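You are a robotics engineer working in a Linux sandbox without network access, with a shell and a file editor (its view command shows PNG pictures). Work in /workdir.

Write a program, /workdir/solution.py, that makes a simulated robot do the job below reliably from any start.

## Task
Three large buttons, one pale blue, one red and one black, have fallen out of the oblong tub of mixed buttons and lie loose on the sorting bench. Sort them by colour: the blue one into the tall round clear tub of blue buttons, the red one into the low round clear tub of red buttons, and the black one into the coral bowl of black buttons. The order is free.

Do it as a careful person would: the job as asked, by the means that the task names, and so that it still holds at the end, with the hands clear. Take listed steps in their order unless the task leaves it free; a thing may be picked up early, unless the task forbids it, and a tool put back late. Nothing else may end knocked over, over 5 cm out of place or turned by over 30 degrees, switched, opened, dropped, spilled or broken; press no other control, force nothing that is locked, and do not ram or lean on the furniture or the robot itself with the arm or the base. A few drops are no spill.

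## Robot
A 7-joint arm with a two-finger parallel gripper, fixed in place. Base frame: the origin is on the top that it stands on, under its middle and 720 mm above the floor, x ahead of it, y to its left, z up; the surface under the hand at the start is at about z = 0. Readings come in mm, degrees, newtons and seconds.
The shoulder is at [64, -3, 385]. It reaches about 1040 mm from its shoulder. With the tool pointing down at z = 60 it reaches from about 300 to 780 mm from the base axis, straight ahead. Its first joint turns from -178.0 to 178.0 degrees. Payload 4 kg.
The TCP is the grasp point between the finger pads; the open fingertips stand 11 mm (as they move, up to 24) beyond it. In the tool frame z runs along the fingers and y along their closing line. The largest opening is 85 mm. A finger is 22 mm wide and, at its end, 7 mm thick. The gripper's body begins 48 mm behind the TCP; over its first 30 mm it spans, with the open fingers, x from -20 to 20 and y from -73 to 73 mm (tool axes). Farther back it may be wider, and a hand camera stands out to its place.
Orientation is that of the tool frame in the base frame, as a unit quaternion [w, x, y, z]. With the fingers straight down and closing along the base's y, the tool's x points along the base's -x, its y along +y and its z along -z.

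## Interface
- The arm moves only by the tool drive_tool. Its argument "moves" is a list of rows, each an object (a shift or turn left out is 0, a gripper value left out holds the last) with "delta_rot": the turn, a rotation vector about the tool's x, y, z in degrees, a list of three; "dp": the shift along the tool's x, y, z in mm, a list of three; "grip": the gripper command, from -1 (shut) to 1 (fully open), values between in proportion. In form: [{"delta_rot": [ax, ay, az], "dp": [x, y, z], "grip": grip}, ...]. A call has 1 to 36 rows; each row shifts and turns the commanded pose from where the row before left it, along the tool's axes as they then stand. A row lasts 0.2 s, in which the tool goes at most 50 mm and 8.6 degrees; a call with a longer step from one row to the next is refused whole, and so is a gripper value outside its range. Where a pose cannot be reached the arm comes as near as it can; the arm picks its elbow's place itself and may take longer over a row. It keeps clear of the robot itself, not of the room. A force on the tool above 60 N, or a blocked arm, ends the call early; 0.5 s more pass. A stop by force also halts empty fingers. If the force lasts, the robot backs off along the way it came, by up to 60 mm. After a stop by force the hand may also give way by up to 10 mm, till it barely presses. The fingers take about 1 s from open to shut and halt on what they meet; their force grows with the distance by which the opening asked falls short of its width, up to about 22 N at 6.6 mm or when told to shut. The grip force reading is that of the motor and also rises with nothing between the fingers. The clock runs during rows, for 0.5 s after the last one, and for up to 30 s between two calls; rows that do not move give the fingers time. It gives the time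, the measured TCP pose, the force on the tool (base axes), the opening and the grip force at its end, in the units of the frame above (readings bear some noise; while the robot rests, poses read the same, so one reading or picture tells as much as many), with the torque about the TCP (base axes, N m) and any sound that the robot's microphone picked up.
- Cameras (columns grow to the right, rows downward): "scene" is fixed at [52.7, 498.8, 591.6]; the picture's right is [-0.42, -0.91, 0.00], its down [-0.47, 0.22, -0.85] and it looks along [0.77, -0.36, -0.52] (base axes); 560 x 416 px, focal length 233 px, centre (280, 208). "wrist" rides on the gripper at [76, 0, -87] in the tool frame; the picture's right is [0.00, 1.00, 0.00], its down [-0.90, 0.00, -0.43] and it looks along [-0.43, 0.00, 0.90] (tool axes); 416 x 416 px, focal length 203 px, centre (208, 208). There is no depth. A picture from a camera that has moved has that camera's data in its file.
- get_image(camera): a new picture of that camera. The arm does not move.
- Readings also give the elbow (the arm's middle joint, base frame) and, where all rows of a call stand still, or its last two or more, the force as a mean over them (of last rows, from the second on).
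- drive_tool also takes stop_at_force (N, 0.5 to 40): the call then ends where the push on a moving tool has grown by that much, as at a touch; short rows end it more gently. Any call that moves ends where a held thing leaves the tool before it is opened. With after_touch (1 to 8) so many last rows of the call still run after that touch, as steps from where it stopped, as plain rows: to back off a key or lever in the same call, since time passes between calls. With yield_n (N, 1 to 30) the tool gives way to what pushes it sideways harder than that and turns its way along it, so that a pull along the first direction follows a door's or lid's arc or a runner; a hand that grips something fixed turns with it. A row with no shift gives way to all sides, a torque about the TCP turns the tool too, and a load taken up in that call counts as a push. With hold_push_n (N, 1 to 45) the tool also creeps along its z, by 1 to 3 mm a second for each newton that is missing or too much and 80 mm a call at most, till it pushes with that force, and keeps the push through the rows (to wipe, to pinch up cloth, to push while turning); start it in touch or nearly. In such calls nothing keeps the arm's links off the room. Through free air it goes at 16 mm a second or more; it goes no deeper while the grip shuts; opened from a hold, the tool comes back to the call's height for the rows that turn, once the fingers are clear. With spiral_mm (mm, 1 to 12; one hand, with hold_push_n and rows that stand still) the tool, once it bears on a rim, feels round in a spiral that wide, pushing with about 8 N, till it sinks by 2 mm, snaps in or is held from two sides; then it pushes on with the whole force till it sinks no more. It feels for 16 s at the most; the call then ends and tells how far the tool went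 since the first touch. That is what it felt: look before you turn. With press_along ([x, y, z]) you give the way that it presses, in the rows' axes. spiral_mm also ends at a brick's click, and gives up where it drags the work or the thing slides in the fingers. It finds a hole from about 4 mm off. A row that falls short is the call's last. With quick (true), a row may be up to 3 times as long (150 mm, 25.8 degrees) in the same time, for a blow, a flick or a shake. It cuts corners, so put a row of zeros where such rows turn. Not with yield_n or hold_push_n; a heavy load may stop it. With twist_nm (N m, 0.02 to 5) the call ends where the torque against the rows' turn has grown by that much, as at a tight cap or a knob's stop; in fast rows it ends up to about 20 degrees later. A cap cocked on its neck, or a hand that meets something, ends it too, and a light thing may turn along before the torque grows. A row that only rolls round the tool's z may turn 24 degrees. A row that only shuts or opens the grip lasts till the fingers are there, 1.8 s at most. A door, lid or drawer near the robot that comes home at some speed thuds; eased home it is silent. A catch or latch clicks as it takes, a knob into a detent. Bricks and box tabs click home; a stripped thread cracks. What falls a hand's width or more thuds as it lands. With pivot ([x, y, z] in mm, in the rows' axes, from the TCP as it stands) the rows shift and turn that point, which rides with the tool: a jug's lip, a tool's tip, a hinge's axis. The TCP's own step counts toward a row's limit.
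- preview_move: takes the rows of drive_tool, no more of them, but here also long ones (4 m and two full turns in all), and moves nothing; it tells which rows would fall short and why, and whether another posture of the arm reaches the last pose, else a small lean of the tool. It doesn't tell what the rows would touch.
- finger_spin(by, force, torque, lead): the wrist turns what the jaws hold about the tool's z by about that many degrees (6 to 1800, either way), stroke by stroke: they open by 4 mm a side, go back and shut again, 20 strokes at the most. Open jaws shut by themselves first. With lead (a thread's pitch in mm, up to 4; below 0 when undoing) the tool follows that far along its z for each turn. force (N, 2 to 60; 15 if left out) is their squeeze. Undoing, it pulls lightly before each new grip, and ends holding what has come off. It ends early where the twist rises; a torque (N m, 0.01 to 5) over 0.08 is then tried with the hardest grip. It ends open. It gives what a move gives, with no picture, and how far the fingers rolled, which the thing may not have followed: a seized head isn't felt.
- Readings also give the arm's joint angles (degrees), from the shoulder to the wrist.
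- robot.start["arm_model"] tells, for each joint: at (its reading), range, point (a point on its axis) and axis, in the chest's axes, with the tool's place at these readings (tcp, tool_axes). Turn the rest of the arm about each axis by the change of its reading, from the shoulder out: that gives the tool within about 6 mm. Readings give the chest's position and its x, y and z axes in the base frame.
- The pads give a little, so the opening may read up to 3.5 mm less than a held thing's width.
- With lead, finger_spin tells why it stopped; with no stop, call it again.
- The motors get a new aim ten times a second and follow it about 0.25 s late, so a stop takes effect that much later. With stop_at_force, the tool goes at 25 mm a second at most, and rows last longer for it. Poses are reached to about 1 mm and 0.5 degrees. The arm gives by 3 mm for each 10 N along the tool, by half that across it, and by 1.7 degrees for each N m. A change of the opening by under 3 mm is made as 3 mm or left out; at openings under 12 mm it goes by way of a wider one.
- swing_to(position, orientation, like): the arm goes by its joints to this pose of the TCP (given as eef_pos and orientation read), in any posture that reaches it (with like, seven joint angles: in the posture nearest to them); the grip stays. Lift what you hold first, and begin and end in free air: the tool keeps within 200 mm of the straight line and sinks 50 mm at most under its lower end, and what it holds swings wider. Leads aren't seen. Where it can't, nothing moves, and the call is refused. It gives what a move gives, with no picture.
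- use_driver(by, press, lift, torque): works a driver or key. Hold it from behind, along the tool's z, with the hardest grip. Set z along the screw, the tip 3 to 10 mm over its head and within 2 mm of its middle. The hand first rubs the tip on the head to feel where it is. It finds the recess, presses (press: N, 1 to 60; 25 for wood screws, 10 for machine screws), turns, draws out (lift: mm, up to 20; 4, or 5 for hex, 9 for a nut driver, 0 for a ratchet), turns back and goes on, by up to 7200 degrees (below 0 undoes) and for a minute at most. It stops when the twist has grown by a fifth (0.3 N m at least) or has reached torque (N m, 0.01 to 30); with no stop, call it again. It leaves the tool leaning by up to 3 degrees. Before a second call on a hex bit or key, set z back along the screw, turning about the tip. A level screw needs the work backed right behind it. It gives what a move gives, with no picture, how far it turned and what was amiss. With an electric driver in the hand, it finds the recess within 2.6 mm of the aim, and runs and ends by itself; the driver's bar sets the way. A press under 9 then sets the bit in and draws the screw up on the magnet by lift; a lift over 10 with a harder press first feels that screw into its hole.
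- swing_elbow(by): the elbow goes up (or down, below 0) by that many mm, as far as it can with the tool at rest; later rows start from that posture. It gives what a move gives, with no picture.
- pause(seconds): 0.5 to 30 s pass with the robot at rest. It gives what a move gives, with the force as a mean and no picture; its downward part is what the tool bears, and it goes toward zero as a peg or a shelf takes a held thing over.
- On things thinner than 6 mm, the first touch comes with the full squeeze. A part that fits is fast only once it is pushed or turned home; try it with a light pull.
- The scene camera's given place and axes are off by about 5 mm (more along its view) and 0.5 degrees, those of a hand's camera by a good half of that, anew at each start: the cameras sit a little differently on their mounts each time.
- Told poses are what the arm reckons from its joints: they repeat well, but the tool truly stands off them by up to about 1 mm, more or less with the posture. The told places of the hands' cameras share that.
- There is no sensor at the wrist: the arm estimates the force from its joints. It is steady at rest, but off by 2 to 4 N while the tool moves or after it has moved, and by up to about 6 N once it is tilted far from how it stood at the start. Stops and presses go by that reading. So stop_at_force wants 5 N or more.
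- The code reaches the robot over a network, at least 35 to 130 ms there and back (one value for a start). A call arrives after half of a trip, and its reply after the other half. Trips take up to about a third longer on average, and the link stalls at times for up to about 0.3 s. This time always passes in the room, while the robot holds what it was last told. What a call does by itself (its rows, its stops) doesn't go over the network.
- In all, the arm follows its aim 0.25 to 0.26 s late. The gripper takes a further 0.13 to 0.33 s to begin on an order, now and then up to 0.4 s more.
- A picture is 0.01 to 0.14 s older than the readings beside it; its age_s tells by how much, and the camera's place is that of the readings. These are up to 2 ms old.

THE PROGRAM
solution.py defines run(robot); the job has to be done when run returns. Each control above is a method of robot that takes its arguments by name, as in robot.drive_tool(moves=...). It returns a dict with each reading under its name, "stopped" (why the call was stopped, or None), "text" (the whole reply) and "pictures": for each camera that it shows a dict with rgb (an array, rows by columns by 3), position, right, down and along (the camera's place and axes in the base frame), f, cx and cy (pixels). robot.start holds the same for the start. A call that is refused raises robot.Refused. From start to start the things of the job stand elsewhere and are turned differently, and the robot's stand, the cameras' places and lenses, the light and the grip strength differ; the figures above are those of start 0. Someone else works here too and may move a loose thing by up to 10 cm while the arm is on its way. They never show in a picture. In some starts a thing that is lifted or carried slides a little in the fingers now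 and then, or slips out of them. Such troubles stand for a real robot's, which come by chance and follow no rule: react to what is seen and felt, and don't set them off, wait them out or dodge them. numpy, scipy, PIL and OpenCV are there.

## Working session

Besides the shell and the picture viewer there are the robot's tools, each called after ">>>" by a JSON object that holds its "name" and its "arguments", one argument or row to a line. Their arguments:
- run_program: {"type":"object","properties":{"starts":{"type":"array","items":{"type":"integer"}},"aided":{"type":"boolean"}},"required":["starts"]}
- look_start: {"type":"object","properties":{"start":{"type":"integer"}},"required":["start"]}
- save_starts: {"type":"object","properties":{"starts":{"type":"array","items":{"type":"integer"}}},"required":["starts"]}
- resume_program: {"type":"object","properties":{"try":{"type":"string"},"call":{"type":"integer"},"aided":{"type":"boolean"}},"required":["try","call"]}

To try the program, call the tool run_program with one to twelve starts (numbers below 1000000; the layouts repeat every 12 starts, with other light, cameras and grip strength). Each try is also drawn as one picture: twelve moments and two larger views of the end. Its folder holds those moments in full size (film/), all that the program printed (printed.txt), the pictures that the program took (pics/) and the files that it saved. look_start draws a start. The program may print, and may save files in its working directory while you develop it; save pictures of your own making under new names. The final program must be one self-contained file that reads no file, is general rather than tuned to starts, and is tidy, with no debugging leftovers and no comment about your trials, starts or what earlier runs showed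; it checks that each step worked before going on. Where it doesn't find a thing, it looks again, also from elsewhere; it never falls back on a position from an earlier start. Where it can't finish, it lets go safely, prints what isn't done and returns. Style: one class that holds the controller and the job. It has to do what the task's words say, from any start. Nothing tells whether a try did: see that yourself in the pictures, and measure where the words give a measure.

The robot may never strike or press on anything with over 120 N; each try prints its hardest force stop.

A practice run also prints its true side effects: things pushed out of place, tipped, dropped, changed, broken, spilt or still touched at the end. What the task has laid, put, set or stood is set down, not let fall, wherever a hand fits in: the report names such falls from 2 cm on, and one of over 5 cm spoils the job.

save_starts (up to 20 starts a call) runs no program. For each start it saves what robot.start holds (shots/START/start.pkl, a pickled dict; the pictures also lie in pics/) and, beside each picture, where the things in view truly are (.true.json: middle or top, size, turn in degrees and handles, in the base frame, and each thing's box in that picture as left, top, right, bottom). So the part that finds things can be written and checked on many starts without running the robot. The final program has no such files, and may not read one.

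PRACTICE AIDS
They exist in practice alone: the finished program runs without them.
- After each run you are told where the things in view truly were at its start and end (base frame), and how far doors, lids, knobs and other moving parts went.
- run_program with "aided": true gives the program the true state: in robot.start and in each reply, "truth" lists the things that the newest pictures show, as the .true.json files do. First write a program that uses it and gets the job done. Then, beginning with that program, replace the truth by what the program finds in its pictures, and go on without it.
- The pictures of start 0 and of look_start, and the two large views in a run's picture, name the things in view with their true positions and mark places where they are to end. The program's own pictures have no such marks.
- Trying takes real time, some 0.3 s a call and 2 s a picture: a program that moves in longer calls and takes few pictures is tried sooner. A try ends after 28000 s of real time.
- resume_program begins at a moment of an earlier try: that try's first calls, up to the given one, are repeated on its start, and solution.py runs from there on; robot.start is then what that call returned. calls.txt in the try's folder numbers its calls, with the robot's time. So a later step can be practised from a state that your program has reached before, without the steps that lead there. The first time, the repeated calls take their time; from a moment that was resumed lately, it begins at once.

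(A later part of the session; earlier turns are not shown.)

>>> {"name": "run_program", "arguments": {
  "starts": [1,2,3,4,5,6,7,8,9,10,11,12],
  "aided": true
}}

```text
start 1: the program crashed; ended at 95 s after 60 calls; force stops 0; side effects: none; picture: runs/004_start1/film.png
truly, at the start (base frame, mm): extra large blue button middle [564.0, 348.0, 2.0], turned -38.0 degrees; tall clear tub middle [677.0, 28.0, 53.0], turned -135.0 degrees; extra large red button middle [431.0, 224.0, 2.0], turned 173.0 degrees; low clear tub middle [581.0, -90.0, 30.0], turned -135.0 degrees; extra large black button middle [496.0, 233.0, 2.0], turned 180.0 degrees; coral bowl middle [462.0, -194.0, 43.0], turned -135.0 degrees; oblong clear tub middle [453.0, 30.0, 34.0], turned -137.0 degrees; peach lid middle [650.0, 238.0, 12.0], turned -135.0 degrees
truly, at the end (base frame, mm): extra large blue button middle [677.0, 29.0, 14.0], turned 58.0 degrees; tall clear tub middle [677.0, 28.0, 53.0], turned -135.0 degrees; extra large red button middle [581.0, -90.0, 10.0], turned -130.0 degrees; low clear tub middle [581.0, -90.0, 30.0], turned -135.0 degrees; extra large black button middle [505.0, 34.0, 45.0], turned 97.0 degrees; coral bowl middle [462.0, -194.0, 43.0], turned -135.0 degrees; oblong clear tub middle [453.0, 30.0, 34.0], turned -137.0 degrees; yellow paper scrap middle [629.0, 90.0, 4.0], its own corners [[633.0, 98.0, 4.0], [620.0, 92.0, 4.0], [625.0, 81.0, 4.0], [638.0, 88.0, 4.0]], 100% lying open; yellow paper scrap middle [613.0, 126.0, 4.0], its own corners [[609.0, 135.0, 4.0], [605.0, 120.0, 4.0], [617.0, 117.0, 4.0], [621.0, 132.0, 4.0]], 100% lying open; small blue button middle [659.0, 46.0, 9.0], turned -79.0 degrees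; small blue button middle [656.0, 60.0, 9.0], turned -127.0 degrees; small blue button middle [666.0, 69.0, 9.0], turned -133.0 degrees; small blue button middle [670.0, 56.0, 9.0], turned -80.0 degrees; small blue button middle [675.0, 42.0, 9.0], turned -74.0 degrees; small blue button middle [675.0, 69.0, 12.0], turned -69.0 degrees; small blue button middle [678.0, 56.0, 12.0], turned -100.0 degrees
truly, parts that move: spiral notebook cover turns from 0 (shut) to 178 (open) degrees: -0 at the start, -0 to -0 on the way, -0 at the end
Traceback (most recent call last):
  File "solution.py", line 88, in run
    if r['opening']<10: LOG('LOST carry'); b.go([c[0],c[1],300]); pic('lost'); continue
                                           ~~~~^^^^^^^^^^^^^^^^^
  File "solution.py", line 47, in go
    r=s.note(s.r.drive_tool(moves=rows[i:i+36],**k))
             ~~~~~~~~~~~~~~^^^^^^^^^^^^^^^^^^^^^^^^
Refused: row 1 steps farther than a row can; nothing moved

start 2: the program crashed; ended at 16 s after 10 calls; force stops 0; side effects: none; picture: runs/004_start2/film.png
truly, at the start (base frame, mm): extra large blue button middle [547.0, 309.0, 2.0], turned 42.0 degrees; tall clear tub middle [677.0, 28.0, 53.0], turned -135.0 degrees; extra large red button middle [437.0, 207.0, 2.0], turned 114.0 degrees; low clear tub middle [581.0, -90.0, 30.0], turned -135.0 degrees; extra large black button middle [578.0, 198.0, 6.0], turned 9.0 degrees; coral bowl middle [462.0, -194.0, 43.0], turned -135.0 degrees; oblong clear tub middle [453.0, 30.0, 34.0], turned -137.0 degrees; cut-out transfer middle [292.0, -165.0, 5.0], its own corners [[290.0, -129.0, 4.0], [256.0, -164.0, 6.0], [306.0, -188.0, 4.0], [314.0, -179.0, 4.0]], 100% lying open; oblong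 transfer offcut middle [264.0, -161.0, 5.0], its own corners [[271.0, -132.0, 4.0], [236.0, -170.0, 4.0], [256.0, -189.0, 4.0], [292.0, -151.0, 4.0]], 100% lying open
truly, at the end (base frame, mm): extra large blue button middle [547.0, 309.0, 2.0], turned 42.0 degrees; tall clear tub middle [677.0, 28.0, 53.0], turned -135.0 degrees; extra large red button middle [437.0, 207.0, 2.0], turned 114.0 degrees; low clear tub middle [581.0, -90.0, 30.0], turned -135.0 degrees; extra large black button middle [578.0, 198.0, 6.0], turned 9.0 degrees; coral bowl middle [462.0, -194.0, 43.0], turned -135.0 degrees; peach lid middle [650.0, 238.0, 12.0], turned -135.0 degrees; yellow paper scrap middle [613.0, 126.0, 4.0], its own corners [[609.0, 135.0, 4.0], [605.0, 120.0, 4.0], [617.0, 117.0, 4.0], [621.0, 132.0, 4.0]], 100% lying open; yellow paper scrap middle [629.0, 90.0, 4.0], its own corners [[633.0, 98.0, 4.0], [620.0, 92.0, 4.0], [625.0, 81.0, 4.0], [638.0, 88.0, 4.0]], 100% lying open; oblong clear tub middle [453.0, 30.0, 34.0], turned -137.0 degrees; purple rubber band middle [758.0, 205.0, 6.0], its own corners [[747.0, 213.0, 7.0], [748.0, 196.0, 7.0], [767.0, 194.0, 7.0], [765.0, 218.0, 6.0]], 100% lying open; small blue button middle [666.0, 69.0, 9.0], turned -133.0 degrees; small blue button middle [656.0, 60.0, 9.0], turned -127.0 degrees; small blue button middle [647.0, 49.0, 9.0], turned -82.0 degrees; yellow paper strip middle [775.0, 179.0, 7.0], its own corners [[796.0, 188.0, 6.0], [753.0, 175.0, 7.0], [754.0, 170.0, 7.0], [798.0, 183.0, 5.0]], 100% lying open; black ink brochure middle [790.0, 152.0, 5.0], its own corners [[767.0, 297.0, 4.0], [644.0, 142.0, 4.0], [812.0, 8.0, 5.0], [936.0, 163.0, 5.0]], 100% lying open
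Traceback (most recent call last):
  File "solution.py", line 77, in run
    b.go([c[0],c[1],c[2]+75]); pic('close '+n)
    ~~~~^^^^^^^^^^^^^^^^^^^^^
  File "solution.py", line 47, in go
    r=s.note(s.r.drive_tool(moves=rows[i:i+36],**k))
             ~~~~~~~~~~~~~~^^^^^^^^^^^^^^^^^^^^^^^^
Refused: row 1 steps farther than a row can; nothing moved

start 3: the program ran to its end; ended at 102 s after 66 calls; force stops 0; side effects: none; picture: runs/004_start3/film.png
truly, at the start (base frame, mm): extra large blue button middle [426.0, 372.0, 2.0], turned -82.0 degrees; tall clear tub middle [677.0, 28.0, 53.0], turned -135.0 degrees; extra large red button middle [377.0, 294.0, 2.0], turned 14.0 degrees; low clear tub middle [581.0, -90.0, 30.0], turned -135.0 degrees; extra large black button middle [501.0, 274.0, 2.0], turned 70.0 degrees; coral bowl middle [462.0, -194.0, 43.0], turned -135.0 degrees; peach lid middle [650.0, 238.0, 12.0], turned -135.0 degrees; yellow paper scrap middle [613.0, 126.0, 4.0], its own corners [[609.0, 135.0, 4.0], [605.0, 120.0, 4.0], [617.0, 117.0, 4.0], [621.0, 132.0, 4.0]], 100% lying open; oblong clear tub middle [453.0, 30.0, 34.0], turned -137.0 degrees
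truly, at the end (base frame, mm): tall clear tub middle [677.0, 28.0, 53.0], turned -135.0 degrees; extra large red button middle [581.0, -90.0, 10.0], turned 49.0 degrees; low clear tub middle [581.0, -90.0, 30.0], turned -135.0 degrees; extra large black button middle [460.0, -194.0, 21.0], turned 91.0 degrees; coral bowl middle [462.0, -194.0, 43.0], turned -135.0 degrees; letter backing sheet middle [509.0, -328.0, 5.0], its own corners [[564.0, -289.0, 5.0], [443.0, -318.0, 4.0], [454.0, -366.0, 4.0], [576.0, -338.0, 5.0]], 100% lying open; cut-out letter middle [574.0, -299.0, 6.0], its own corners [[586.0, -280.0, 7.0], [557.0, -286.0, 4.0], [563.0, -318.0, 4.0], [592.0, -312.0, 7.0]], 100% lying open; small clear bag middle [625.0, -193.0, 7.0]; cut-out transfer middle [292.0, -165.0, 5.0], its own corners [[290.0, -129.0, 4.0], [256.0, -164.0, 6.0], [306.0, -188.0, 4.0], [314.0, -179.0, 4.0]], 100% lying open; lilac paper scrap middle [650.0, -141.0, 4.0], its own corners [[654.0, -132.0, 4.0], [640.0, -140.0, 4.0], [646.0, -150.0, 4.0], [660.0, -142.0, 4.0]], 100% lying open; pointed transfer offcut middle [266.0, -210.0, 4.0], its own corners [[262.0, -192.0, 4.0], [262.0, -192.0, 4.0], [265.0, -226.0, 4.0], [282.0, -214.0, 4.0]], 100% lying open; oblong transfer offcut middle [264.0, -161.0, 5.0], its own corners [[271.0, -132.0, 4.0], [236.0, -170.0, 4.0], [256.0, -189.0, 4.0], [292.0, -151.0, 4.0]], 100% lying open; oblong clear tub middle [453.0, 30.0, 34.0], turned -137.0 degrees; yellow note middle [307.0, -361.0, 6.0], its own corners [[291.0, -325.0, 5.0], [271.0, -377.0, 8.0], [323.0, -397.0, 9.0], [343.0, -345.0, 7.0]], 100% lying open; white sticker roll middle [694.0, -288.0, 17.0], turned -135.0 degrees; torn-off sticker strip middle [688.0, -347.0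, 18.0], its own corners [[681.0, -337.0, 4.0], [767.0, -315.0, 4.0], [767.0, -315.0, 31.0], [681.0, -337.0, 31.0]], 15% lying open
truly, parts that move: spiral notebook cover turns from 0 (shut) to 178 (open) degrees: -0 at the start, -0 to -0 on the way, -0 at the end

start 4: the program crashed; ended at 31 s after 20 calls; force stops 0; side effects: none; picture: runs/004_start4/film.png
truly, at the start (base frame, mm): extra large blue button middle [498.0, 386.0, 2.0], turned 149.0 degrees; tall clear tub middle [607.0, 28.0, 53.0], turned -135.0 degrees; extra large red button middle [351.0, 190.0, 2.0], turned -146.0 degrees; low clear tub middle [510.0, -90.0, 30.0], turned -135.0 degrees; extra large black button middle [414.0, 232.0, 2.0], turned 130.0 degrees; coral bowl middle [391.0, -194.0, 43.0], turned -135.0 degrees; peach lid middle [580.0, 238.0, 12.0], turned -135.0 degrees; yellow paper scrap middle [542.0, 126.0, 4.0], its own corners [[538.0, 135.0, 4.0], [534.0, 120.0, 4.0], [546.0, 117.0, 4.0], [550.0, 132.0, 4.0]], 100% lying open; oblong clear tub middle [382.0, 30.0, 34.0], turned -137.0 degrees
truly, at the end (base frame, mm): extra large blue button middle [508.0, 200.0, 6.0], turned -66.0 degrees; tall clear tub middle [607.0, 28.0, 53.0], turned -135.0 degrees; low clear tub middle [510.0, -90.0, 30.0], turned -135.0 degrees; coral bowl middle [391.0, -194.0, 43.0], turned -135.0 degrees; yellow paper scrap middle [542.0, 126.0, 4.0], its own corners [[538.0, 135.0, 4.0], [534.0, 120.0, 4.0], [546.0, 117.0, 4.0], [550.0, 132.0, 4.0]], 100% lying open; peach lid middle [580.0, 238.0, 12.0], turned -135.0 degrees; yellow paper scrap middle [558.0, 90.0, 4.0], its own corners [[562.0, 98.0, 4.0], [549.0, 92.0, 4.0], [554.0, 81.0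, 4.0], [567.0, 88.0, 4.0]], 100% lying open; small blue button middle [596.0, 69.0, 9.0], turned -133.0 degrees; small blue button middle [604.0, 69.0, 12.0], turned -69.0 degrees; small blue button middle [585.0, 60.0, 9.0], turned -127.0 degrees; small blue button middle [609.0, 65.0, 9.0], turned -111.0 degrees; small blue button middle [618.0, 67.0, 12.0], turned -54.0 degrees; small blue button middle [576.0, 49.0, 9.0], turned -82.0 degrees; small blue button middle [599.0, 56.0, 9.0], turned -80.0 degrees; small blue button middle [608.0, 56.0, 12.0], turned -100.0 degrees; small blue button middle [589.0, 46.0, 9.0], turned -79.0 degrees
truly, parts that move: spiral notebook cover turns from 0 (shut) to 178 (open) degrees: -0 at the start, -0 to -0 on the way, -0 at the end
Traceback (most recent call last):
  File "solution.py", line 88, in run
    if r['opening']<10: LOG('LOST carry'); b.go([c[0],c[1],300]); pic('lost'); continue
                                           ~~~~^^^^^^^^^^^^^^^^^
  File "solution.py", line 47, in go
    r=s.note(s.r.drive_tool(moves=rows[i:i+36],**k))
             ~~~~~~~~~~~~~~^^^^^^^^^^^^^^^^^^^^^^^^
Refused: row 1 steps farther than a row can; nothing moved

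start 5: the program ran to its end; ended at 113 s after 66 calls; force stops 0; side effects: none; picture: runs/004_start5/film.png
truly, at the start (base frame, mm): extra large blue button middle [476.0, 424.0, 2.0], turned 91.0 degrees; tall clear tub middle [677.0, 28.0, 53.0], turned -135.0 degrees; extra large red button middle [370.0, 279.0, 2.0], turned -4.0 degrees; low clear tub middle [581.0, -90.0, 30.0], turned -135.0 degrees; extra large black button middle [515.0, 290.0, 2.0], turned -138.0 degrees; coral bowl middle [462.0, -194.0, 43.0], turned -135.0 degrees
truly, at the end (base frame, mm): tall clear tub middle [677.0, 28.0, 53.0], turned -135.0 degrees; extra large red button middle [579.0, -89.0, 11.0], turned 33.0 degrees; low clear tub middle [581.0, -90.0, 30.0], turned -135.0 degrees; extra large black button middle [462.0, -200.0, 23.0], turned -120.0 degrees; coral bowl middle [462.0, -194.0, 43.0], turned -135.0 degrees; letter backing sheet middle [509.0, -328.0, 5.0], its own corners [[564.0, -289.0, 5.0], [443.0, -318.0, 4.0], [454.0, -366.0, 4.0], [576.0, -338.0, 5.0]], 100% lying open; cut-out letter middle [574.0, -299.0, 6.0], its own corners [[586.0, -280.0, 7.0], [557.0, -286.0, 4.0], [563.0, -318.0, 4.0], [592.0, -312.0, 7.0]], 100% lying open; small clear bag middle [625.0, -193.0, 7.0]; cut-out transfer middle [292.0, -165.0, 5.0], its own corners [[290.0, -129.0, 4.0], [256.0, -164.0, 6.0], [306.0, -188.0, 4.0], [314.0, -179.0, 4.0]], 100% lying open; pointed transfer offcut middle [266.0, -210.0, 4.0], its own corners [[262.0, -192.0, 4.0], [262.0, -192.0, 4.0], [265.0, -226.0, 4.0], [282.0, -214.0, 4.0]], 100% lying open; lilac paper scrap middle [650.0, -141.0, 4.0], its own corners [[654.0, -132.0, 4.0], [640.0, -140.0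, 4.0], [646.0, -150.0, 4.0], [660.0, -142.0, 4.0]], 100% lying open; oblong transfer offcut middle [264.0, -161.0, 5.0], its own corners [[271.0, -132.0, 4.0], [236.0, -170.0, 4.0], [256.0, -189.0, 4.0], [292.0, -151.0, 4.0]], 100% lying open; oblong clear tub middle [453.0, 30.0, 34.0], turned -137.0 degrees; yellow note middle [307.0, -361.0, 6.0], its own corners [[291.0, -325.0, 5.0], [271.0, -377.0, 8.0], [323.0, -397.0, 9.0], [343.0, -345.0, 7.0]], 100% lying open; white sticker roll middle [694.0, -288.0, 17.0], turned -135.0 degrees; torn-off sticker strip middle [688.0, -347.0, 18.0], its own corners [[681.0, -337.0, 4.0], [767.0, -315.0, 4.0], [767.0, -315.0, 31.0], [681.0, -337.0, 31.0]], 15% lying open
truly, parts that move: spiral notebook cover turns from 0 (shut) to 178 (open) degrees: -0 at the start, -0 to -0 on the way, -0 at the end

start 6: the program ran to its end; ended at 104 s after 66 calls; force stops 0; side effects: none; picture: runs/004_start6/film.png
truly, at the start (base frame, mm): extra large blue button middle [327.0, -333.0, -6.0], turned 101.0 degrees; tall clear tub middle [501.0, 59.0, 45.0], turned 0.0 degrees; extra large red button middle [541.0, -365.0, -6.0], turned 29.0 degrees; low clear tub middle [654.0, 74.0, 22.0], turned 0.0 degrees; extra large black button middle [445.0, -193.0, -2.0], turned -27.0 degrees; coral bowl middle [811.0, 64.0, 35.0], turned 0.0 degrees
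truly, at the end (base frame, mm): tall clear tub middle [501.0, 59.0, 45.0], turned 0.0 degrees; extra large red button middle [653.0, 73.0, 2.0], turned 125.0 degrees; low clear tub middle [653.0, 75.0, 22.0], turned 0.0 degrees; extra large black button middle [817.0, 69.0, 17.0], turned 68.0 degrees; coral bowl middle [811.0, 64.0, 35.0], turned 0.0 degrees; letter backing sheet middle [872.0, 192.0, -3.0], its own corners [[806.0, 204.0, -3.0], [912.0, 138.0, -4.0], [938.0, 180.0, -4.0], [832.0, 246.0, -3.0]], 100% lying open; cut-out letter middle [805.0, 218.0, -2.0], its own corners [[784.0, 213.0, -1.0], [809.0, 196.0, -4.0], [827.0, 223.0, -4.0], [802.0, 239.0, -1.0]], 100% lying open; small clear bag middle [695.0, 178.0, -1.0]; cut-out transfer middle [911.0, -76.0, -3.0], its own corners [[886.0, -103.0, -4.0], [935.0, -103.0, -2.0], [917.0, -51.0, -4.0], [904.0, -51.0, -4.0]], 100% lying open; pointed transfer offcut middle [961.0, -64.0, -4.0], its own corners [[951.0, -79.0, -4.0], [951.0, -79.0, -4.0], [973.0, -53.0, -4.0], [952.0, -50.0, -4.0]], 100% lying open; oblong transfer offcut middle [927.0, -100.0, -3.0], its own corners [[902.0, -115.0, -4.0], [954.0, -113.0, -4.0], [953.0, -85.0, -4.0], [901.0, -87.0, -4.0]], 100% lying open; oblong clear tub middle [659.0, -101.0, 26.0], turned -2.0 degrees; yellow note middle [1038.0, 72.0, -2.0], its own corners [[1024.0, 35.0, -3.0], [1075.0, 58.0, 0.0], [1052.0, 109.0, 1.0], [1001.0, 86.0, -1.0]], 100% lying open; white sticker roll middle [713.0, 295.0, 9.0], turned 0.0 degrees; torn-off sticker strip middle [759.0, 331.0, 10.0], its own corners [[757.0, 320.0, -4.0], [680.0, 365.0, -4.0], [680.0, 365.0, 23.0], [757.0, 320.0, 23.0]], 15% lying open; black roll tail middle [672.0, 317.0, 32.0], its own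 corners [[663.0, 297.0, 42.0], [646.0, 326.0, -2.0], [640.0, 317.0, 20.0], [672.0, 293.0, 65.0]], 19% lying open
truly, parts that move: spiral notebook cover turns from 0 (shut) to 178 (open) degrees: -0 at the start, -0 to -0 on the way, -0 at the end

start 7: the program crashed; ended at 26 s after 20 calls; force stops 0; side effects: none; picture: runs/004_start7/film.png
truly, at the start (base frame, mm): extra large blue button middle [546.0, 375.0, 2.0], turned 148.0 degrees; tall clear tub middle [642.0, 64.0, 53.0], turned -135.0 degrees; extra large red button middle [327.0, 346.0, 2.0], turned -119.0 degrees; low clear tub middle [545.0, -55.0, 30.0], turned -135.0 degrees; extra large black button middle [466.0, 274.0, 2.0], turned 101.0 degrees; coral bowl middle [427.0, -159.0, 43.0], turned -135.0 degrees; cut-out letter middle [539.0, -264.0, 6.0], its own corners [[550.0, -245.0, 7.0], [521.0, -251.0, 4.0], [527.0, -282.0, 4.0], [557.0, -276.0, 7.0]], 100% lying open; letter backing sheet middle [474.0, -293.0, 5.0], its own corners [[529.0, -254.0, 5.0], [407.0, -282.0, 4.0], [419.0, -331.0, 4.0], [540.0, -303.0, 5.0]], 100% lying open; small clear bag middle [589.0, -158.0, 7.0]; white sticker roll middle [659.0, -253.0, 17.0], turned -135.0 degrees; torn-off sticker strip middle [652.0, -311.0, 18.0], its own corners [[646.0, -302.0, 4.0], [732.0, -279.0, 4.0], [732.0, -279.0, 31.0], [646.0, -302.0, 31.0]], 15% lying open; black roll tail middle [704.0, -239.0, 40.0], its own corners [[696.0, -219.0, 50.0], [729.0, -227.0, 6.0], [726.0, -217.0, 28.0], [686.0, -223.0, 73.0]], 19% lying open; sticker backing scrap middle [603.0, -374.0, 5.0], its own corners [[604.0, -350.0, 4.0], [580.0, -382.0, 4.0], [602.0, -398.0, 4.0], [626.0, -366.0, 4.0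]], 100% lying open; lilac paper scrap middle [615.0, -105.0, 4.0], its own corners [[619.0, -96.0, 4.0], [605.0, -104.0, 4.0], [611.0, -115.0, 4.0], [625.0, -107.0, 4.0]], 100% lying open; black sticker roll middle [709.0, -227.0, 17.0], turned -135.0 degrees; yellow note middle [272.0, -326.0, 6.0], its own corners [[256.0, -290.0, 5.0], [236.0, -342.0, 8.0], [288.0, -362.0, 9.0], [308.0, -309.0, 7.0]], 100% lying open
truly, at the end (base frame, mm): extra large blue button middle [565.0, 209.0, 6.0], turned 144.0 degrees; tall clear tub middle [642.0, 64.0, 53.0], turned -135.0 degrees; extra large red button middle [327.0, 346.0, 2.0], turned -119.0 degrees; low clear tub middle [545.0, -55.0, 30.0], turned -135.0 degrees; extra large black button middle [466.0, 274.0, 2.0], turned 101.0 degrees; coral bowl middle [427.0, -159.0, 43.0], turned -135.0 degrees; peach lid middle [615.0, 273.0, 12.0], turned -135.0 degrees; yellow paper scrap middle [578.0, 161.0, 4.0], its own corners [[574.0, 170.0, 4.0], [570.0, 156.0, 4.0], [581.0, 152.0, 4.0], [585.0, 167.0, 4.0]], 100% lying open; yellow paper scrap middle [593.0, 125.0, 4.0], its own corners [[598.0, 134.0, 4.0], [584.0, 127.0, 4.0], [589.0, 117.0, 4.0], [603.0, 123.0, 4.0]], 100% lying open; small blue button middle [621.0, 95.0, 9.0], turned -127.0 degrees; small blue button middle [611.0, 85.0, 9.0], turned -82.0 degrees; small blue button middle [635.0, 91.0, 9.0], turned -80.0 degrees; small blue button middle [643.0, 91.0, 12.0], turned -100.0 degrees; small blue button middle [658.0, 98.0, 9.0], turned -81.0 degrees; small blue button middle [624.0, 81.0, 9.0], turned -79.0 degrees; small black button middle [648.0, 88.0, 9.0], turned -70.0 degrees
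Traceback (most recent call last):
  File "solution.py", line 88, in run
    if r['opening']<10: LOG('LOST carry'); b.go([c[0],c[1],300]); pic('lost'); continue
                                           ~~~~^^^^^^^^^^^^^^^^^
  File "solution.py", line 47, in go
    r=s.note(s.r.drive_tool(moves=rows[i:i+36],**k))
             ~~~~~~~~~~~~~~^^^^^^^^^^^^^^^^^^^^^^^^
Refused: row 1 steps farther than a row can; nothing moved

start 8: the program ran to its end; ended at 105 s after 66 calls; force stops 0; side effects: none; picture: runs/004_start8/film.png
truly, at the start (base frame, mm): tall clear tub middle [677.0, 28.0, 53.0], turned -135.0 degrees; low clear tub middle [581.0, -90.0, 30.0], turned -135.0 degrees; coral bowl middle [462.0, -194.0, 43.0], turned -135.0 degrees; letter backing sheet middle [509.0, -328.0, 5.0], its own corners [[564.0, -289.0, 5.0], [443.0, -318.0, 4.0], [454.0, -366.0, 4.0], [576.0, -338.0, 5.0]], 100% lying open; cut-out letter middle [574.0, -299.0, 6.0], its own corners [[586.0, -280.0, 7.0], [557.0, -286.0, 4.0], [563.0, -318.0, 4.0], [592.0, -312.0, 7.0]], 100% lying open; yellow note middle [307.0, -361.0, 6.0], its own corners [[291.0, -325.0, 5.0], [271.0, -377.0, 8.0], [323.0, -397.0, 9.0], [343.0, -345.0, 7.0]], 100% lying open; small clear bag middle [625.0, -193.0, 7.0]; torn-off sticker strip middle [688.0, -347.0, 18.0], its own corners [[681.0, -337.0, 4.0], [767.0, -315.0, 4.0], [767.0, -315.0, 31.0], [681.0, -337.0, 31.0]], 15% lying open; white sticker roll middle [694.0, -288.0, 17.0], turned -135.0 degrees; pointed transfer offcut middle [266.0, -210.0, 4.0], its own corners [[262.0, -192.0, 4.0], [262.0, -192.0, 4.0], [265.0, -226.0, 4.0], [282.0, -214.0, 4.0]], 100% lying open; cut-out transfer middle [292.0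, -165.0, 5.0], its own corners [[290.0, -129.0, 4.0], [256.0, -164.0, 6.0], [306.0, -188.0, 4.0], [314.0, -179.0, 4.0]], 100% lying open; sticker backing scrap middle [639.0, -409.0, 5.0], its own corners [[640.0, -385.0, 4.0], [616.0, -417.0, 4.0], [637.0, -433.0, 4.0], [661.0, -401.0, 4.0]], 100% lying open; black roll tail middle [739.0, -275.0, 40.0], its own corners [[731.0, -254.0, 50.0], [764.0, -263.0, 6.0], [761.0, -252.0, 28.0], [721.0, -258.0, 73.0]], 19% lying open; oblong transfer offcut middle [264.0, -161.0, 5.0], its own corners [[271.0, -132.0, 4.0], [236.0, -170.0, 4.0], [256.0, -189.0, 4.0], [292.0, -151.0, 4.0]], 100% lying open; black sticker roll middle [744.0, -263.0, 17.0], turned -135.0 degrees; transfer sheet middle [213.0, -381.0, 8.0], its own corners [[155.0, -199.0, 4.0], [100.0, -535.0, 10.0], [270.0, -563.0, 7.0], [325.0, -226.0, 4.0]], 100% lying open
truly, at the end (base frame, mm): tall clear tub middle [677.0, 28.0, 53.0], turned -135.0 degrees; extra large red button middle [580.0, -91.0, 10.0], turned 153.0 degrees; low clear tub middle [581.0, -90.0, 30.0], turned -135.0 degrees; extra large black button middle [462.0, -196.0, 22.0], turned -81.0 degrees; coral bowl middle [462.0, -194.0, 43.0], turned -135.0 degrees; letter backing sheet middle [509.0, -328.0, 5.0], its own corners [[564.0, -289.0, 5.0], [443.0, -318.0, 4.0], [454.0, -366.0, 4.0], [576.0, -338.0, 5.0]], 100% lying open; cut-out letter middle [574.0, -299.0, 6.0], its own corners [[586.0, -280.0, 7.0], [557.0, -286.0, 4.0], [563.0, -318.0, 4.0], [592.0, -312.0, 7.0]], 100% lying open; small clear bag middle [625.0, -193.0, 7.0]; cut-out transfer middle [292.0, -165.0, 5.0], its own corners [[290.0, -129.0, 4.0], [256.0, -164.0, 6.0], [306.0, -188.0, 4.0], [314.0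, -179.0, 4.0]], 100% lying open; lilac paper scrap middle [650.0, -141.0, 4.0], its own corners [[654.0, -132.0, 4.0], [640.0, -140.0, 4.0], [646.0, -150.0, 4.0], [660.0, -142.0, 4.0]], 100% lying open; oblong transfer offcut middle [264.0, -161.0, 5.0], its own corners [[271.0, -132.0, 4.0], [236.0, -170.0, 4.0], [256.0, -189.0, 4.0], [292.0, -151.0, 4.0]], 100% lying open; oblong clear tub middle [453.0, 30.0, 34.0], turned -137.0 degrees; yellow note middle [307.0, -361.0, 6.0], its own corners [[291.0, -325.0, 5.0], [271.0, -377.0, 8.0], [323.0, -397.0, 9.0], [343.0, -345.0, 7.0]], 100% lying open; white sticker roll middle [694.0, -288.0, 17.0], turned -135.0 degrees; torn-off sticker strip middle [688.0, -347.0, 18.0], its own corners [[681.0, -337.0, 4.0], [767.0, -315.0, 4.0], [767.0, -315.0, 31.0], [681.0, -337.0, 31.0]], 15% lying open; black roll tail middle [739.0, -275.0, 40.0], its own corners [[731.0, -254.0, 50.0], [764.0, -263.0, 6.0], [761.0, -252.0, 28.0], [721.0, -258.0, 73.0]], 19% lying open
truly, parts that move: spiral notebook cover turns from 0 (shut) to 178 (open) degrees: -0 at the start, -0 to -0 on the way, -0 at the end

start 9: the program ran to its end; ended at 131 s after 90 calls; force stops 0; side effects: none; picture: runs/004_start9/film.png
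truly, at the start (base frame, mm): extra large blue button middle [531.0, 431.0, 2.0], turned -151.0 degrees; tall clear tub middle [677.0, 99.0, 53.0], turned -135.0 degrees; extra large red button middle [356.0, 383.0, 2.0], turned -79.0 degrees; low clear tub middle [581.0, -20.0, 30.0], turned -135.0 degrees; extra large black button middle [502.0, 305.0, 2.0], turned -78.0 degrees; coral bowl middle [462.0, -123.0, 43.0], turned -135.0 degrees
truly, at the end (base frame, mm): tall clear tub middle [677.0, 99.0, 53.0], turned -135.0 degrees; extra large red button middle [582.0, -20.0, 10.0], turned 144.0 degrees; low clear tub middle [581.0, -20.0, 30.0], turned -135.0 degrees; extra large black button middle [462.0, -121.0, 19.0], turned -53.0 degrees; coral bowl middle [462.0, -123.0, 43.0], turned -135.0 degrees; letter backing sheet middle [509.0, -257.0, 5.0], its own corners [[564.0, -219.0, 5.0], [443.0, -247.0, 4.0], [454.0, -296.0, 4.0], [576.0, -268.0, 5.0]], 100% lying open; cut-out letter middle [574.0, -228.0, 6.0], its own corners [[586.0, -210.0, 7.0], [557.0, -216.0, 4.0], [563.0, -247.0, 4.0], [592.0, -241.0, 7.0]], 100% lying open; small clear bag middle [625.0, -122.0, 7.0]; cut-out transfer middle [292.0, -95.0, 5.0], its own corners [[290.0, -58.0, 4.0], [256.0, -94.0, 6.0], [306.0, -117.0, 4.0], [314.0, -108.0, 4.0]], 100% lying open; lilac paper scrap middle [650.0, -70.0, 4.0], its own corners [[654.0, -61.0, 4.0], [640.0, -69.0, 4.0], [646.0, -79.0, 4.0], [660.0, -71.0, 4.0]], 100% lying open; oblong transfer offcut middle [264.0, -90.0, 5.0], its own corners [[271.0, -62.0, 4.0], [236.0, -100.0, 4.0], [256.0, -119.0, 4.0], [292.0, -81.0, 4.0]], 100% lying open; oblong clear tub middle [453.0, 100.0, 34.0], turned -137.0 degrees; yellow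 note middle [307.0, -290.0, 6.0], its own corners [[291.0, -254.0, 5.0], [271.0, -306.0, 8.0], [323.0, -326.0, 9.0], [343.0, -274.0, 7.0]], 100% lying open; white sticker roll middle [694.0, -218.0, 17.0], turned -135.0 degrees; torn-off sticker strip middle [687.0, -276.0, 18.0], its own corners [[681.0, -267.0, 4.0], [767.0, -244.0, 4.0], [767.0, -244.0, 31.0], [681.0, -267.0, 31.0]], 15% lying open; black roll tail middle [739.0, -204.0, 40.0], its own corners [[731.0, -184.0, 50.0], [764.0, -192.0, 6.0], [761.0, -182.0, 28.0], [721.0, -187.0, 73.0]], 19% lying open
truly, parts that move: spiral notebook cover turns from 0 (shut) to 178 (open) degrees: -0 at the start, -0 to -0 on the way, -0 at the end

start 10: the program crashed; ended at 100 s after 60 calls; force stops 0; side effects: none; picture: runs/004_start10/film.png
truly, at the start (base frame, mm): extra large blue button middle [509.0, 371.0, 2.0], turned -37.0 degrees; tall clear tub middle [677.0, 28.0, 53.0], turned -135.0 degrees; low clear tub middle [581.0, -90.0, 30.0], turned -135.0 degrees; coral bowl middle [462.0, -194.0, 43.0], turned -135.0 degrees; small clear bag middle [625.0, -193.0, 7.0]; lilac paper scrap middle [650.0, -141.0, 4.0], its own corners [[654.0, -132.0, 4.0], [640.0, -140.0, 4.0], [646.0, -150.0, 4.0], [660.0, -142.0, 4.0]], 100% lying open; pale grey paper scrap middle [694.0, -173.0, 4.0], its own corners [[690.0, -165.0, 4.0], [686.0, -179.0, 4.0], [698.0, -182.0, 4.0], [701.0, -168.0, 4.0]], 100% lying open; cut-out letter middle [574.0, -299.0, 6.0], its own corners [[586.0, -280.0, 7.0], [557.0, -286.0, 4.0], [563.0, -318.0, 4.0], [592.0, -312.0, 7.0]], 100% lying open; oblong clear tub middle [453.0, 30.0, 34.0], turned -137.0 degrees; black roll tail middle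 [739.0, -275.0, 40.0], its own corners [[731.0, -254.0, 50.0], [764.0, -263.0, 6.0], [761.0, -252.0, 28.0], [721.0, -258.0, 73.0]], 19% lying open; white sticker roll middle [694.0, -288.0, 17.0], turned -135.0 degrees; letter backing sheet middle [509.0, -328.0, 5.0], its own corners [[564.0, -289.0, 5.0], [443.0, -318.0, 4.0], [454.0, -366.0, 4.0], [576.0, -338.0, 5.0]], 100% lying open; black sticker roll middle [744.0, -263.0, 17.0], turned -135.0 degrees; brown roll tail middle [796.0, -214.0, 40.0], its own corners [[799.0, -248.0, 6.0], [771.0, -212.0, 50.0], [770.0, -202.0, 73.0], [790.0, -253.0, 29.0]], 20% lying open; torn-off sticker strip middle [688.0, -347.0, 18.0], its own corners [[681.0, -337.0, 4.0], [767.0, -315.0, 4.0], [767.0, -315.0, 31.0], [681.0, -337.0, 31.0]], 15% lying open; brown sticker roll middle [781.0, -228.0, 18.0], turned -115.0 degrees
truly, at the end (base frame, mm): tall clear tub middle [677.0, 28.0, 53.0], turned -135.0 degrees; extra large red button middle [582.0, -90.0, 10.0], turned 27.0 degrees; low clear tub middle [581.0, -90.0, 30.0], turned -135.0 degrees; extra large black button middle [447.0, -165.0, 30.0], turned 24.0 degrees; coral bowl middle [462.0, -194.0, 43.0], turned -135.0 degrees; oblong clear tub middle [453.0, 30.0, 34.0], turned -137.0 degrees; cut-out transfer middle [292.0, -165.0, 5.0], its own corners [[290.0, -129.0, 4.0], [256.0, -164.0, 6.0], [306.0, -188.0, 4.0], [314.0, -179.0, 4.0]], 100% lying open; oblong transfer offcut middle [264.0, -161.0, 5.0], its own corners [[271.0, -132.0, 4.0], [236.0, -170.0, 4.0], [256.0, -189.0, 4.0], [292.0, -151.0, 4.0]], 100% lying open; pointed transfer offcut middle [266.0, -210.0, 4.0], its own corners [[262.0, -192.0, 4.0], [262.0, -192.0, 4.0], [265.0, -226.0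, 4.0], [282.0, -214.0, 4.0]], 100% lying open; small clear bag middle [625.0, -193.0, 7.0]; letter backing sheet middle [509.0, -328.0, 5.0], its own corners [[564.0, -289.0, 5.0], [443.0, -318.0, 4.0], [454.0, -366.0, 4.0], [576.0, -338.0, 5.0]], 100% lying open; yellow note middle [307.0, -361.0, 6.0], its own corners [[291.0, -325.0, 5.0], [271.0, -377.0, 8.0], [323.0, -397.0, 9.0], [343.0, -345.0, 7.0]], 100% lying open; white sticker roll middle [694.0, -288.0, 17.0], turned -135.0 degrees; black roll tail middle [739.0, -275.0, 40.0], its own corners [[731.0, -254.0, 50.0], [764.0, -263.0, 6.0], [761.0, -252.0, 28.0], [721.0, -258.0, 73.0]], 19% lying open; torn-off sticker strip middle [688.0, -347.0, 18.0], its own corners [[681.0, -337.0, 4.0], [767.0, -315.0, 4.0], [767.0, -315.0, 31.0], [681.0, -337.0, 31.0]], 15% lying open; black sticker roll middle [744.0, -263.0, 17.0], turned -135.0 degrees
truly, parts that move: spiral notebook cover turns from 0 (shut) to 178 (open) degrees: -0 at the start, -0 to -0 on the way, -0 at the end
Traceback (most recent call last):
  File "solution.py", line 88, in run
    if r['opening']<10: LOG('LOST carry'); b.go([c[0],c[1],300]); pic('lost'); continue
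                                           ~~~~^^^^^^^^^^^^^^^^^
  File "solution.py", line 47, in go
    r=s.note(s.r.drive_tool(moves=rows[i:i+36],**k))
             ~~~~~~~~~~~~~~^^^^^^^^^^^^^^^^^^^^^^^^
Refused: row 1 steps farther than a row can; nothing moved

start 11: the program ran to its end; ended at 108 s after 66 calls; force stops 0; side effects: none; picture: runs/004_start11/film.png
truly, at the start (base frame, mm): extra large blue button middle [445.0, 377.0, 2.0], turned -118.0 degrees; tall clear tub middle [642.0, -7.0, 53.0], turned -135.0 degrees; extra large red button middle [319.0, 274.0, 2.0], turned -159.0 degrees; low clear tub middle [545.0, -126.0, 30.0], turned -135.0 degrees; extra large black button middle [508.0, 245.0, 2.0], turned -46.0 degrees; coral bowl middle [427.0, -229.0, 43.0], turned -135.0 degrees; oblong clear tub middle [417.0, -6.0, 34.0], turned -137.0 degrees; small clear bag middle [589.0, -229.0, 7.0]; black roll tail middle [704.0, -310.0, 40.0], its own corners [[696.0, -290.0, 50.0], [729.0, -298.0, 6.0], [726.0, -288.0, 28.0], [686.0, -293.0, 73.0]], 19% lying open; cut-out letter middle [539.0, -334.0, 6.0], its own corners [[550.0, -316.0, 7.0], [521.0, -322.0, 4.0], [527.0, -353.0, 4.0], [557.0, -347.0, 7.0]], 100% lying open; brown roll tail middle [760.0, -250.0, 40.0], its own corners [[763.0, -284.0, 6.0], [736.0, -248.0, 50.0], [734.0, -238.0, 73.0], [754.0, -289.0, 29.0]], 20% lying open
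truly, at the end (base frame, mm): tall clear tub middle [642.0, -7.0, 53.0], turned -135.0 degrees; extra large red button middle [543.0, -126.0, 10.0], turned 51.0 degrees; low clear tub middle [545.0, -126.0, 30.0], turned -135.0 degrees; extra large black button middle [425.0, -227.0, 18.0], turned -65.0 degrees; coral bowl middle [427.0, -229.0, 43.0], turned -135.0 degrees; letter backing sheet middle [474.0, -363.0, 5.0], its own corners [[529.0, -325.0, 5.0], [407.0, -353.0, 4.0], [419.0, -402.0, 4.0], [540.0, -374.0, 5.0]], 100% lying open; cut-out letter middle [539.0, -334.0, 6.0], its own corners [[550.0, -316.0, 7.0], [521.0, -322.0, 4.0], [527.0, -353.0, 4.0], [557.0, -347.0, 7.0]], 100% lying open; small clear bag middle [589.0, -229.0, 7.0]; cut-out transfer middle [257.0, -201.0, 5.0], its own corners [[255.0, -164.0, 4.0], [220.0, -200.0, 6.0], [270.0, -223.0, 4.0], [279.0, -214.0, 4.0]], 100% lying open; pointed transfer offcut middle [230.0, -245.0, 4.0], its own corners [[227.0, -228.0, 4.0], [227.0, -228.0, 4.0], [229.0, -261.0, 4.0], [246.0, -249.0, 4.0]], 100% lying open; lilac paper scrap middle [615.0, -176.0, 4.0], its own corners [[619.0, -167.0, 4.0], [605.0, -175.0, 4.0], [611.0, -185.0, 4.0], [625.0, -177.0, 4.0]], 100% lying open; oblong transfer offcut middle [228.0, -196.0, 5.0], its own corners [[236.0, -168.0, 4.0], [200.0, -206.0, 4.0], [221.0, -225.0, 4.0], [256.0, -187.0, 4.0]], 100% lying open; oblong clear tub middle [417.0, -6.0, 34.0], turned -137.0 degrees; yellow note middle [272.0, -396.0, 6.0], its own corners [[256.0, -360.0, 5.0], [236.0, -412.0, 8.0], [288.0, -432.0, 9.0], [308.0, -380.0, 7.0]], 100% lying open; white sticker roll middle [659.0, -324.0, 17.0], turned -135.0 degrees; torn-off sticker strip middle [652.0,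 -382.0, 18.0], its own corners [[646.0, -373.0, 4.0], [732.0, -350.0, 4.0], [732.0, -350.0, 31.0], [646.0, -373.0, 31.0]], 15% lying open
truly, parts that move: spiral notebook cover turns from 0 (shut) to 178 (open) degrees: -0 at the start, -0 to -0 on the way, -0 at the end

start 12: the program ran to its end; ended at 105 s after 66 calls; force stops 0; side effects: none; picture: runs/004_start12/film.png
truly, at the start (base frame, mm): extra large blue button middle [537.0, 401.0, 2.0], turned -155.0 degrees; tall clear tub middle [607.0, 28.0, 53.0], turned -135.0 degrees; extra large red button middle [332.0, 233.0, 2.0], turned -135.0 degrees; low clear tub middle [510.0, -90.0, 30.0], turned -135.0 degrees; coral bowl middle [391.0, -194.0, 43.0], turned -135.0 degrees; small clear bag middle [554.0, -193.0, 7.0]; cut-out letter middle [504.0, -299.0, 6.0], its own corners [[515.0, -280.0, 7.0], [486.0, -286.0, 4.0], [492.0, -318.0, 4.0], [521.0, -312.0, 7.0]], 100% lying open; black roll tail middle [668.0, -275.0, 40.0], its own corners [[661.0, -254.0, 50.0], [693.0, -263.0, 6.0], [691.0, -252.0, 28.0], [651.0, -258.0, 73.0]], 19% lying open; lilac paper scrap middle [580.0, -141.0, 4.0], its own corners [[584.0, -132.0, 4.0], [570.0, -140.0, 4.0], [576.0, -150.0, 4.0], [590.0, -142.0, 4.0]], 100% lying open; white sticker roll middle [624.0, -288.0, 17.0], turned -135.0 degrees; pale grey paper scrap middle [623.0, -173.0, 4.0], its own corners [[619.0, -165.0, 4.0], [615.0, -179.0, 4.0], [627.0, -182.0, 4.0], [631.0, -168.0, 4.0]], 100% lying open; letter backing sheet middle [439.0, -328.0, 5.0], its own corners [[494.0, -289.0, 5.0], [372.0, -318.0, 4.0], [383.0, -366.0, 4.0], [505.0, -338.0, 5.0]], 100% lying open; torn-off sticker strip middle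 [617.0, -347.0, 18.0], its own corners [[611.0, -337.0, 4.0], [696.0, -315.0, 4.0], [696.0, -315.0, 31.0], [611.0, -337.0, 31.0]], 15% lying open; black sticker roll middle [674.0, -263.0, 17.0], turned -135.0 degrees; brown roll tail middle [725.0, -214.0, 40.0], its own corners [[728.0, -248.0, 6.0], [701.0, -212.0, 50.0], [699.0, -202.0, 73.0], [719.0, -253.0, 29.0]], 20% lying open; brown sticker roll middle [710.0, -228.0, 18.0], turned -115.0 degrees
truly, at the end (base frame, mm): tall clear tub middle [607.0, 28.0, 53.0], turned -135.0 degrees; extra large red button middle [510.0, -90.0, 10.0], turned -101.0 degrees; low clear tub middle [510.0, -90.0, 30.0], turned -135.0 degrees; extra large black button middle [387.0, -196.0, 23.0], turned -41.0 degrees; coral bowl middle [391.0, -194.0, 43.0], turned -135.0 degrees; letter backing sheet middle [439.0, -328.0, 5.0], its own corners [[494.0, -289.0, 5.0], [372.0, -318.0, 4.0], [383.0, -366.0, 4.0], [505.0, -338.0, 5.0]], 100% lying open; cut-out letter middle [504.0, -299.0, 6.0], its own corners [[515.0, -280.0, 7.0], [486.0, -286.0, 4.0], [492.0, -318.0, 4.0], [521.0, -312.0, 7.0]], 100% lying open; small clear bag middle [554.0, -193.0, 7.0]; cut-out transfer middle [221.0, -165.0, 5.0], its own corners [[220.0, -129.0, 4.0], [185.0, -164.0, 6.0], [235.0, -188.0, 4.0], [244.0, -179.0, 4.0]], 100% lying open; pointed transfer offcut middle [195.0, -210.0, 4.0], its own corners [[191.0, -192.0, 4.0], [191.0, -192.0, 4.0], [194.0, -226.0, 4.0], [211.0, -214.0, 4.0]], 100% lying open; lilac paper scrap middle [580.0, -141.0, 4.0], its own corners [[584.0, -132.0, 4.0], [570.0, -140.0, 4.0], [576.0, -150.0, 4.0], [590.0, -142.0, 4.0]], 100% lying open; oblong transfer offcut middle [193.0, -161.0, 5.0], its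 own corners [[201.0, -132.0, 4.0], [165.0, -170.0, 4.0], [186.0, -189.0, 4.0], [221.0, -151.0, 4.0]], 100% lying open; oblong clear tub middle [382.0, 30.0, 34.0], turned -137.0 degrees; yellow note middle [236.0, -361.0, 6.0], its own corners [[220.0, -325.0, 5.0], [200.0, -377.0, 8.0], [252.0, -397.0, 9.0], [272.0, -345.0, 7.0]], 100% lying open; white sticker roll middle [624.0, -288.0, 17.0], turned -135.0 degrees; torn-off sticker strip middle [617.0, -347.0, 18.0], its own corners [[611.0, -337.0, 4.0], [696.0, -315.0, 4.0], [696.0, -315.0, 31.0], [611.0, -337.0, 31.0]], 15% lying open
truly, parts that move: spiral notebook cover turns from 0 (shut) to 178 (open) degrees: -0 at the start, -0 to -0 on the way, -0 at the end
```

```bash
cd /workdir; for s in 1 4 7 10; do echo == $s; grep -B3 LOST runs/004_start$s/log.txt | grep -v ^pic | cut -c1-420; done; echo == 2; grep -v ^pic runs/004_start2/log.txt | cut -c1-400; echo == 9; grep -B2 -A1 -E 'LOST|MOVED' runs/004_start9/log.txt | cut -c1-300; grep -c -E 'LOST|MOVED' runs/004_start*/log.txt
```

```text
== 1
go [496. 233. 150.] -> [495.8, 233.3, 149.7] 19.2 33.1 [-0.7, 1.2, -0.8] None [35.8, 43.0, 12.2, 95.9, -12.1, 42.6, -62.7] 92.1 []
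go [ 435. -181.  190.] -> [460.6, 7.2, 172.6] 0.0 23.4 [0.1, 0.3, 0.3] stopped in row 10: the held thing left the tool; the commanded pose is now the measured one [6.1, 32.0, 7.2, 113.9, -6.7, 34.5, -27.0] 94.5 ['heard: thud']
LOST carry
== 4
go [498. 386. 150.] -> [498.0, 385.7, 149.7] 19.2 33.0 [-0.7, 3.6, -0.2] None [55.8, 53.8, 28.7, 75.5, -27.6, 57.4, -67.0] 28.1 []
go [577.   26.5 190. ] -> [546.0, 164.1, 174.0] 0.0 26.3 [-0.6, 0.4, 1.1] stopped in row 11: the held thing left the tool; the commanded pose is now the measured one [30.9, 43.2, 20.5, 91.0, -18.5, 49.5, -17.7] 30.7 ['heard: thud']
LOST carry
== 7
go [546. 375. 150.] -> [545.8, 374.2, 149.3] 19.5 28.5 [1.8, 1.2, -1.7] None [36.1, 55.4, -2.8, 66.4, 2.5, 58.3, -84.0] 23.6 []
go [612.2  60.7 190. ] -> [578.5, 218.6, 170.0] 0.0 21.9 [2.4, 2.4, 0.6] stopped in row 9: the held thing left the tool; the commanded pose is now the measured one [16.6, 48.3, -11.1, 79.2, 10.2, 53.2, -48.6] 25.8 ['heard: thud']
LOST carry
== 10
go [465. 233. 150.] -> [464.4, 232.5, 148.9] 19.1 30.2 [0.1, -0.9, -1.9] None [38.1, 40.6, 13.0, 101.9, -13.8, 39.2, -62.2] 95.6 []
go [ 435. -181.  190.] -> [437.9, -139.9, 186.4] 0.0 22.1 [0.2, -1.0, -0.9] stopped in row 17: the held thing left the tool; the commanded pose is now the measured one [-15.8, 30.5, 6.4, 112.7, -5.3, 37.0, -2.3] 99.7 []
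LOST carry
== 2
roll 182.88590885275295 136.4
go [ 430.4 -289.4  370. ] -> [430.3, -289.3, 370.1] 85.3 0.1 [-1.8, -1.4, -3.0] None [106.4, -19.3, 136.5, 97.1, 16.7, 57.6, -12.6] 6.8 []
go [530.   0. 370.] -> [530.2, 0.2, 368.5] 85.3 0.0 [-0.6, -1.4, -2.2] None [137.7, -22.1, 125.1, 97.9, 23.8, 58.6, -19.4] 9.2 []
go [430.4 289.4 370. ] -> [431.0, 288.1, 371.0] 85.3 0.1 [-2.5, -0.8, -0.8] None [170.6, -25.3, 116.2, 97.5, 28.7, 61.2, -23.9] 12.3 []
go [513.2 287.6 200. ] -> [512.6, 289.2, 200.8] 38.9 0.0 [-0.9, 0.0, 1.2] None [175.4, -69.8, 97.9, 85.3, 68.8, 84.1, -45.4] 14.8 []
go [547. 309. 130.] -> [516.7, 290.4, 191.2] 38.9 0.0 [-1.5, -2.2, -2.0] None [175.4, -74.3, 93.2, 85.2, 74.2, 87.9, -57.9] 16.1 ['out of reach, approached as far as the arm can: row 2 (row 2: joint 1 at its end (1 is at the shoulder); short by 4.0 mm and 4.0 degrees)']
== 9
grip -1 [502.1, 305.1, 28.1] 0.0 22.8 [1.3, 0.0, 1.1] None 86.4
go [502. 305. 150.] -> [500.5, 304.8, 150.0] 0.0 22.4 [0.8, -1.3, 0.8] None [55.1, 50.5, 35.9, 87.5, -34.1, 53.2, -53.5] 87.7 []
LOST lift
pic lost {'blue button': [677.0, 99.0, 14.0], 'tall clear tub': [677.0, 99.0, 53.0], 'red button': [582.0, -20.0, 10.0], 'low clear tub': [581.0, -20.0, 30.0], 'black button': [502.0, 305.0, 2.0], 'coral bowl': [462.0, -123.0, 43.0]}
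--
grip -1 [501.9, 305.4, 28.0] 0.0 25.5 [0.4, -1.7, 1.7] None 100.1
go [502. 305. 150.] -> [501.6, 304.8, 150.4] 0.0 25.8 [0.2, -0.7, 0.3] None [54.6, 50.4, 35.5, 87.3, -33.9, 53.2, -53.3] 101.4 []
LOST lift
pic lost {'blue button': [677.0, 99.0, 14.0], 'tall clear tub': [677.0, 99.0, 53.0], 'red button': [582.0, -20.0, 10.0], 'low clear tub': [581.0, -20.0, 30.0], 'black button': [502.0, 305.0, 2.0], 'coral bowl': [462.0, -123.0, 43.0]}
runs/004_start1/log.txt:1
runs/004_start10/log.txt:1
runs/004_start11/log.txt:1
runs/004_start12/log.txt:0
runs/004_start2/log.txt:0
runs/004_start3/log.txt:0
runs/004_start4/log.txt:1
runs/004_start5/log.txt:0
runs/004_start6/log.txt:0
runs/004_start7/log.txt:1
runs/004_start8/log.txt:0
runs/004_start9/log.txt:2
```

```bash
cd /workdir; ls runs/004_start1/film runs/004_start1/pics | tr '\n' ' ' | cut -c1-900; echo; grep -E 'MOVED|LOST' -B1 -A3 runs/004_start11/log.txt | cut -c1-260; python3 - <<'E'
import pickle,cv2,numpy as np
L=pickle.load(open('runs/004_start9/log.pkl','rb'))
ims=[]
for e in L:
    if e[6] in('close extra large black button','low extra large black button','after low clear tub','after tall clear tub') : ims.append(cv2.resize(e[1]['rgb'][60:290,93:323,::-1],None,fx=2,fy=2,interpolation=cv2.INTER_CUBIC))
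import glob
f=sorted(glob.glob('runs/004_start1/pics/*wrist.png'))[-1]
a=cv2.imread(f); ims=ims[:4]+[cv2.resize(a,(460,460))]
f=sorted(glob.glob('runs/004_start10/pics/*wrist.png'))[-1]
ims.append(cv2.resize(cv2.imread(f),(460,460)))
cv2.imwrite('dev/s.png',np.vstack([np.hstack(ims[:3]),np.hstack(ims[3:])]))
E
```

```text
runs/004_start1/film: 00_0s.png 01_6s.png 02_20s.png 03_25s.png 04_40s.png 05_46s.png 06_57s.png 07_63s.png 08_74s.png 09_79s.png 10_91s.png 11_95s.png  runs/004_start1/pics: 000_scene.json 000_scene.png 000_wrist.json 000_wrist.png 003_wrist.json 003_wrist.png 005_wrist.json 005_wrist.png 007_wrist.json 007_wrist.png 010_wrist.json 010_wrist.png 013_wrist.json 013_wrist.png 016_wrist.json 016_wrist.png 024_wrist.json 024_wrist.png 026_wrist.json 026_wrist.png 032_wrist.json 032_wrist.png 035_wrist.json 035_wrist.png 038_wrist.json 038_wrist.png 041_wrist.json 041_wrist.png 049_wrist.json 049_wrist.png 051_wrist.json 051_wrist.png 058_wrist.json 058_wrist.png 061_wrist.json 061_wrist.png 064_wrist.json 064_wrist.png 067_wrist.json 067_wrist.png 074_wrist.json 074_wrist.png 

go [642.  -7.  10.] -> [643.1, -7.1, 35.1] 0.0 32.1 [0.8, 0.8, 2.0] stopped in row 19: the force on the tool changed by as much as was asked; the commanded pose now lies on the row's line, as far along as the tool got [-0.5, 62.5, 0.5, 75.8, -0.6, 41.6, 0.5] 4
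LOST lower
grip -0.3 [641.3, -6.9, 35.0] 30.1 0.2 [0.8, 0.9, 0.6] None 41.6
go [642.  -7. 190.] -> [643.5, -7.8, 189.4] 30.1 0.2 [-1.0, -0.2, 0.7] None [-0.7, 48.7, 0.4, 72.7, -0.3, 58.8, 0.8] 43.7 []
pic after tall clear tub {'blue button': [639.0, 34.0, 15.0], 'tall clear tub': [642.0, -7.0, 53.0], 'red button': [319.0, 274.0, 2.0], 'low clear tub': [545.0, -126.0, 30.0], 'black button': [508.0, 245.0, 2.0], 'coral bowl': [427.0, -229.0, 43.0]}
```

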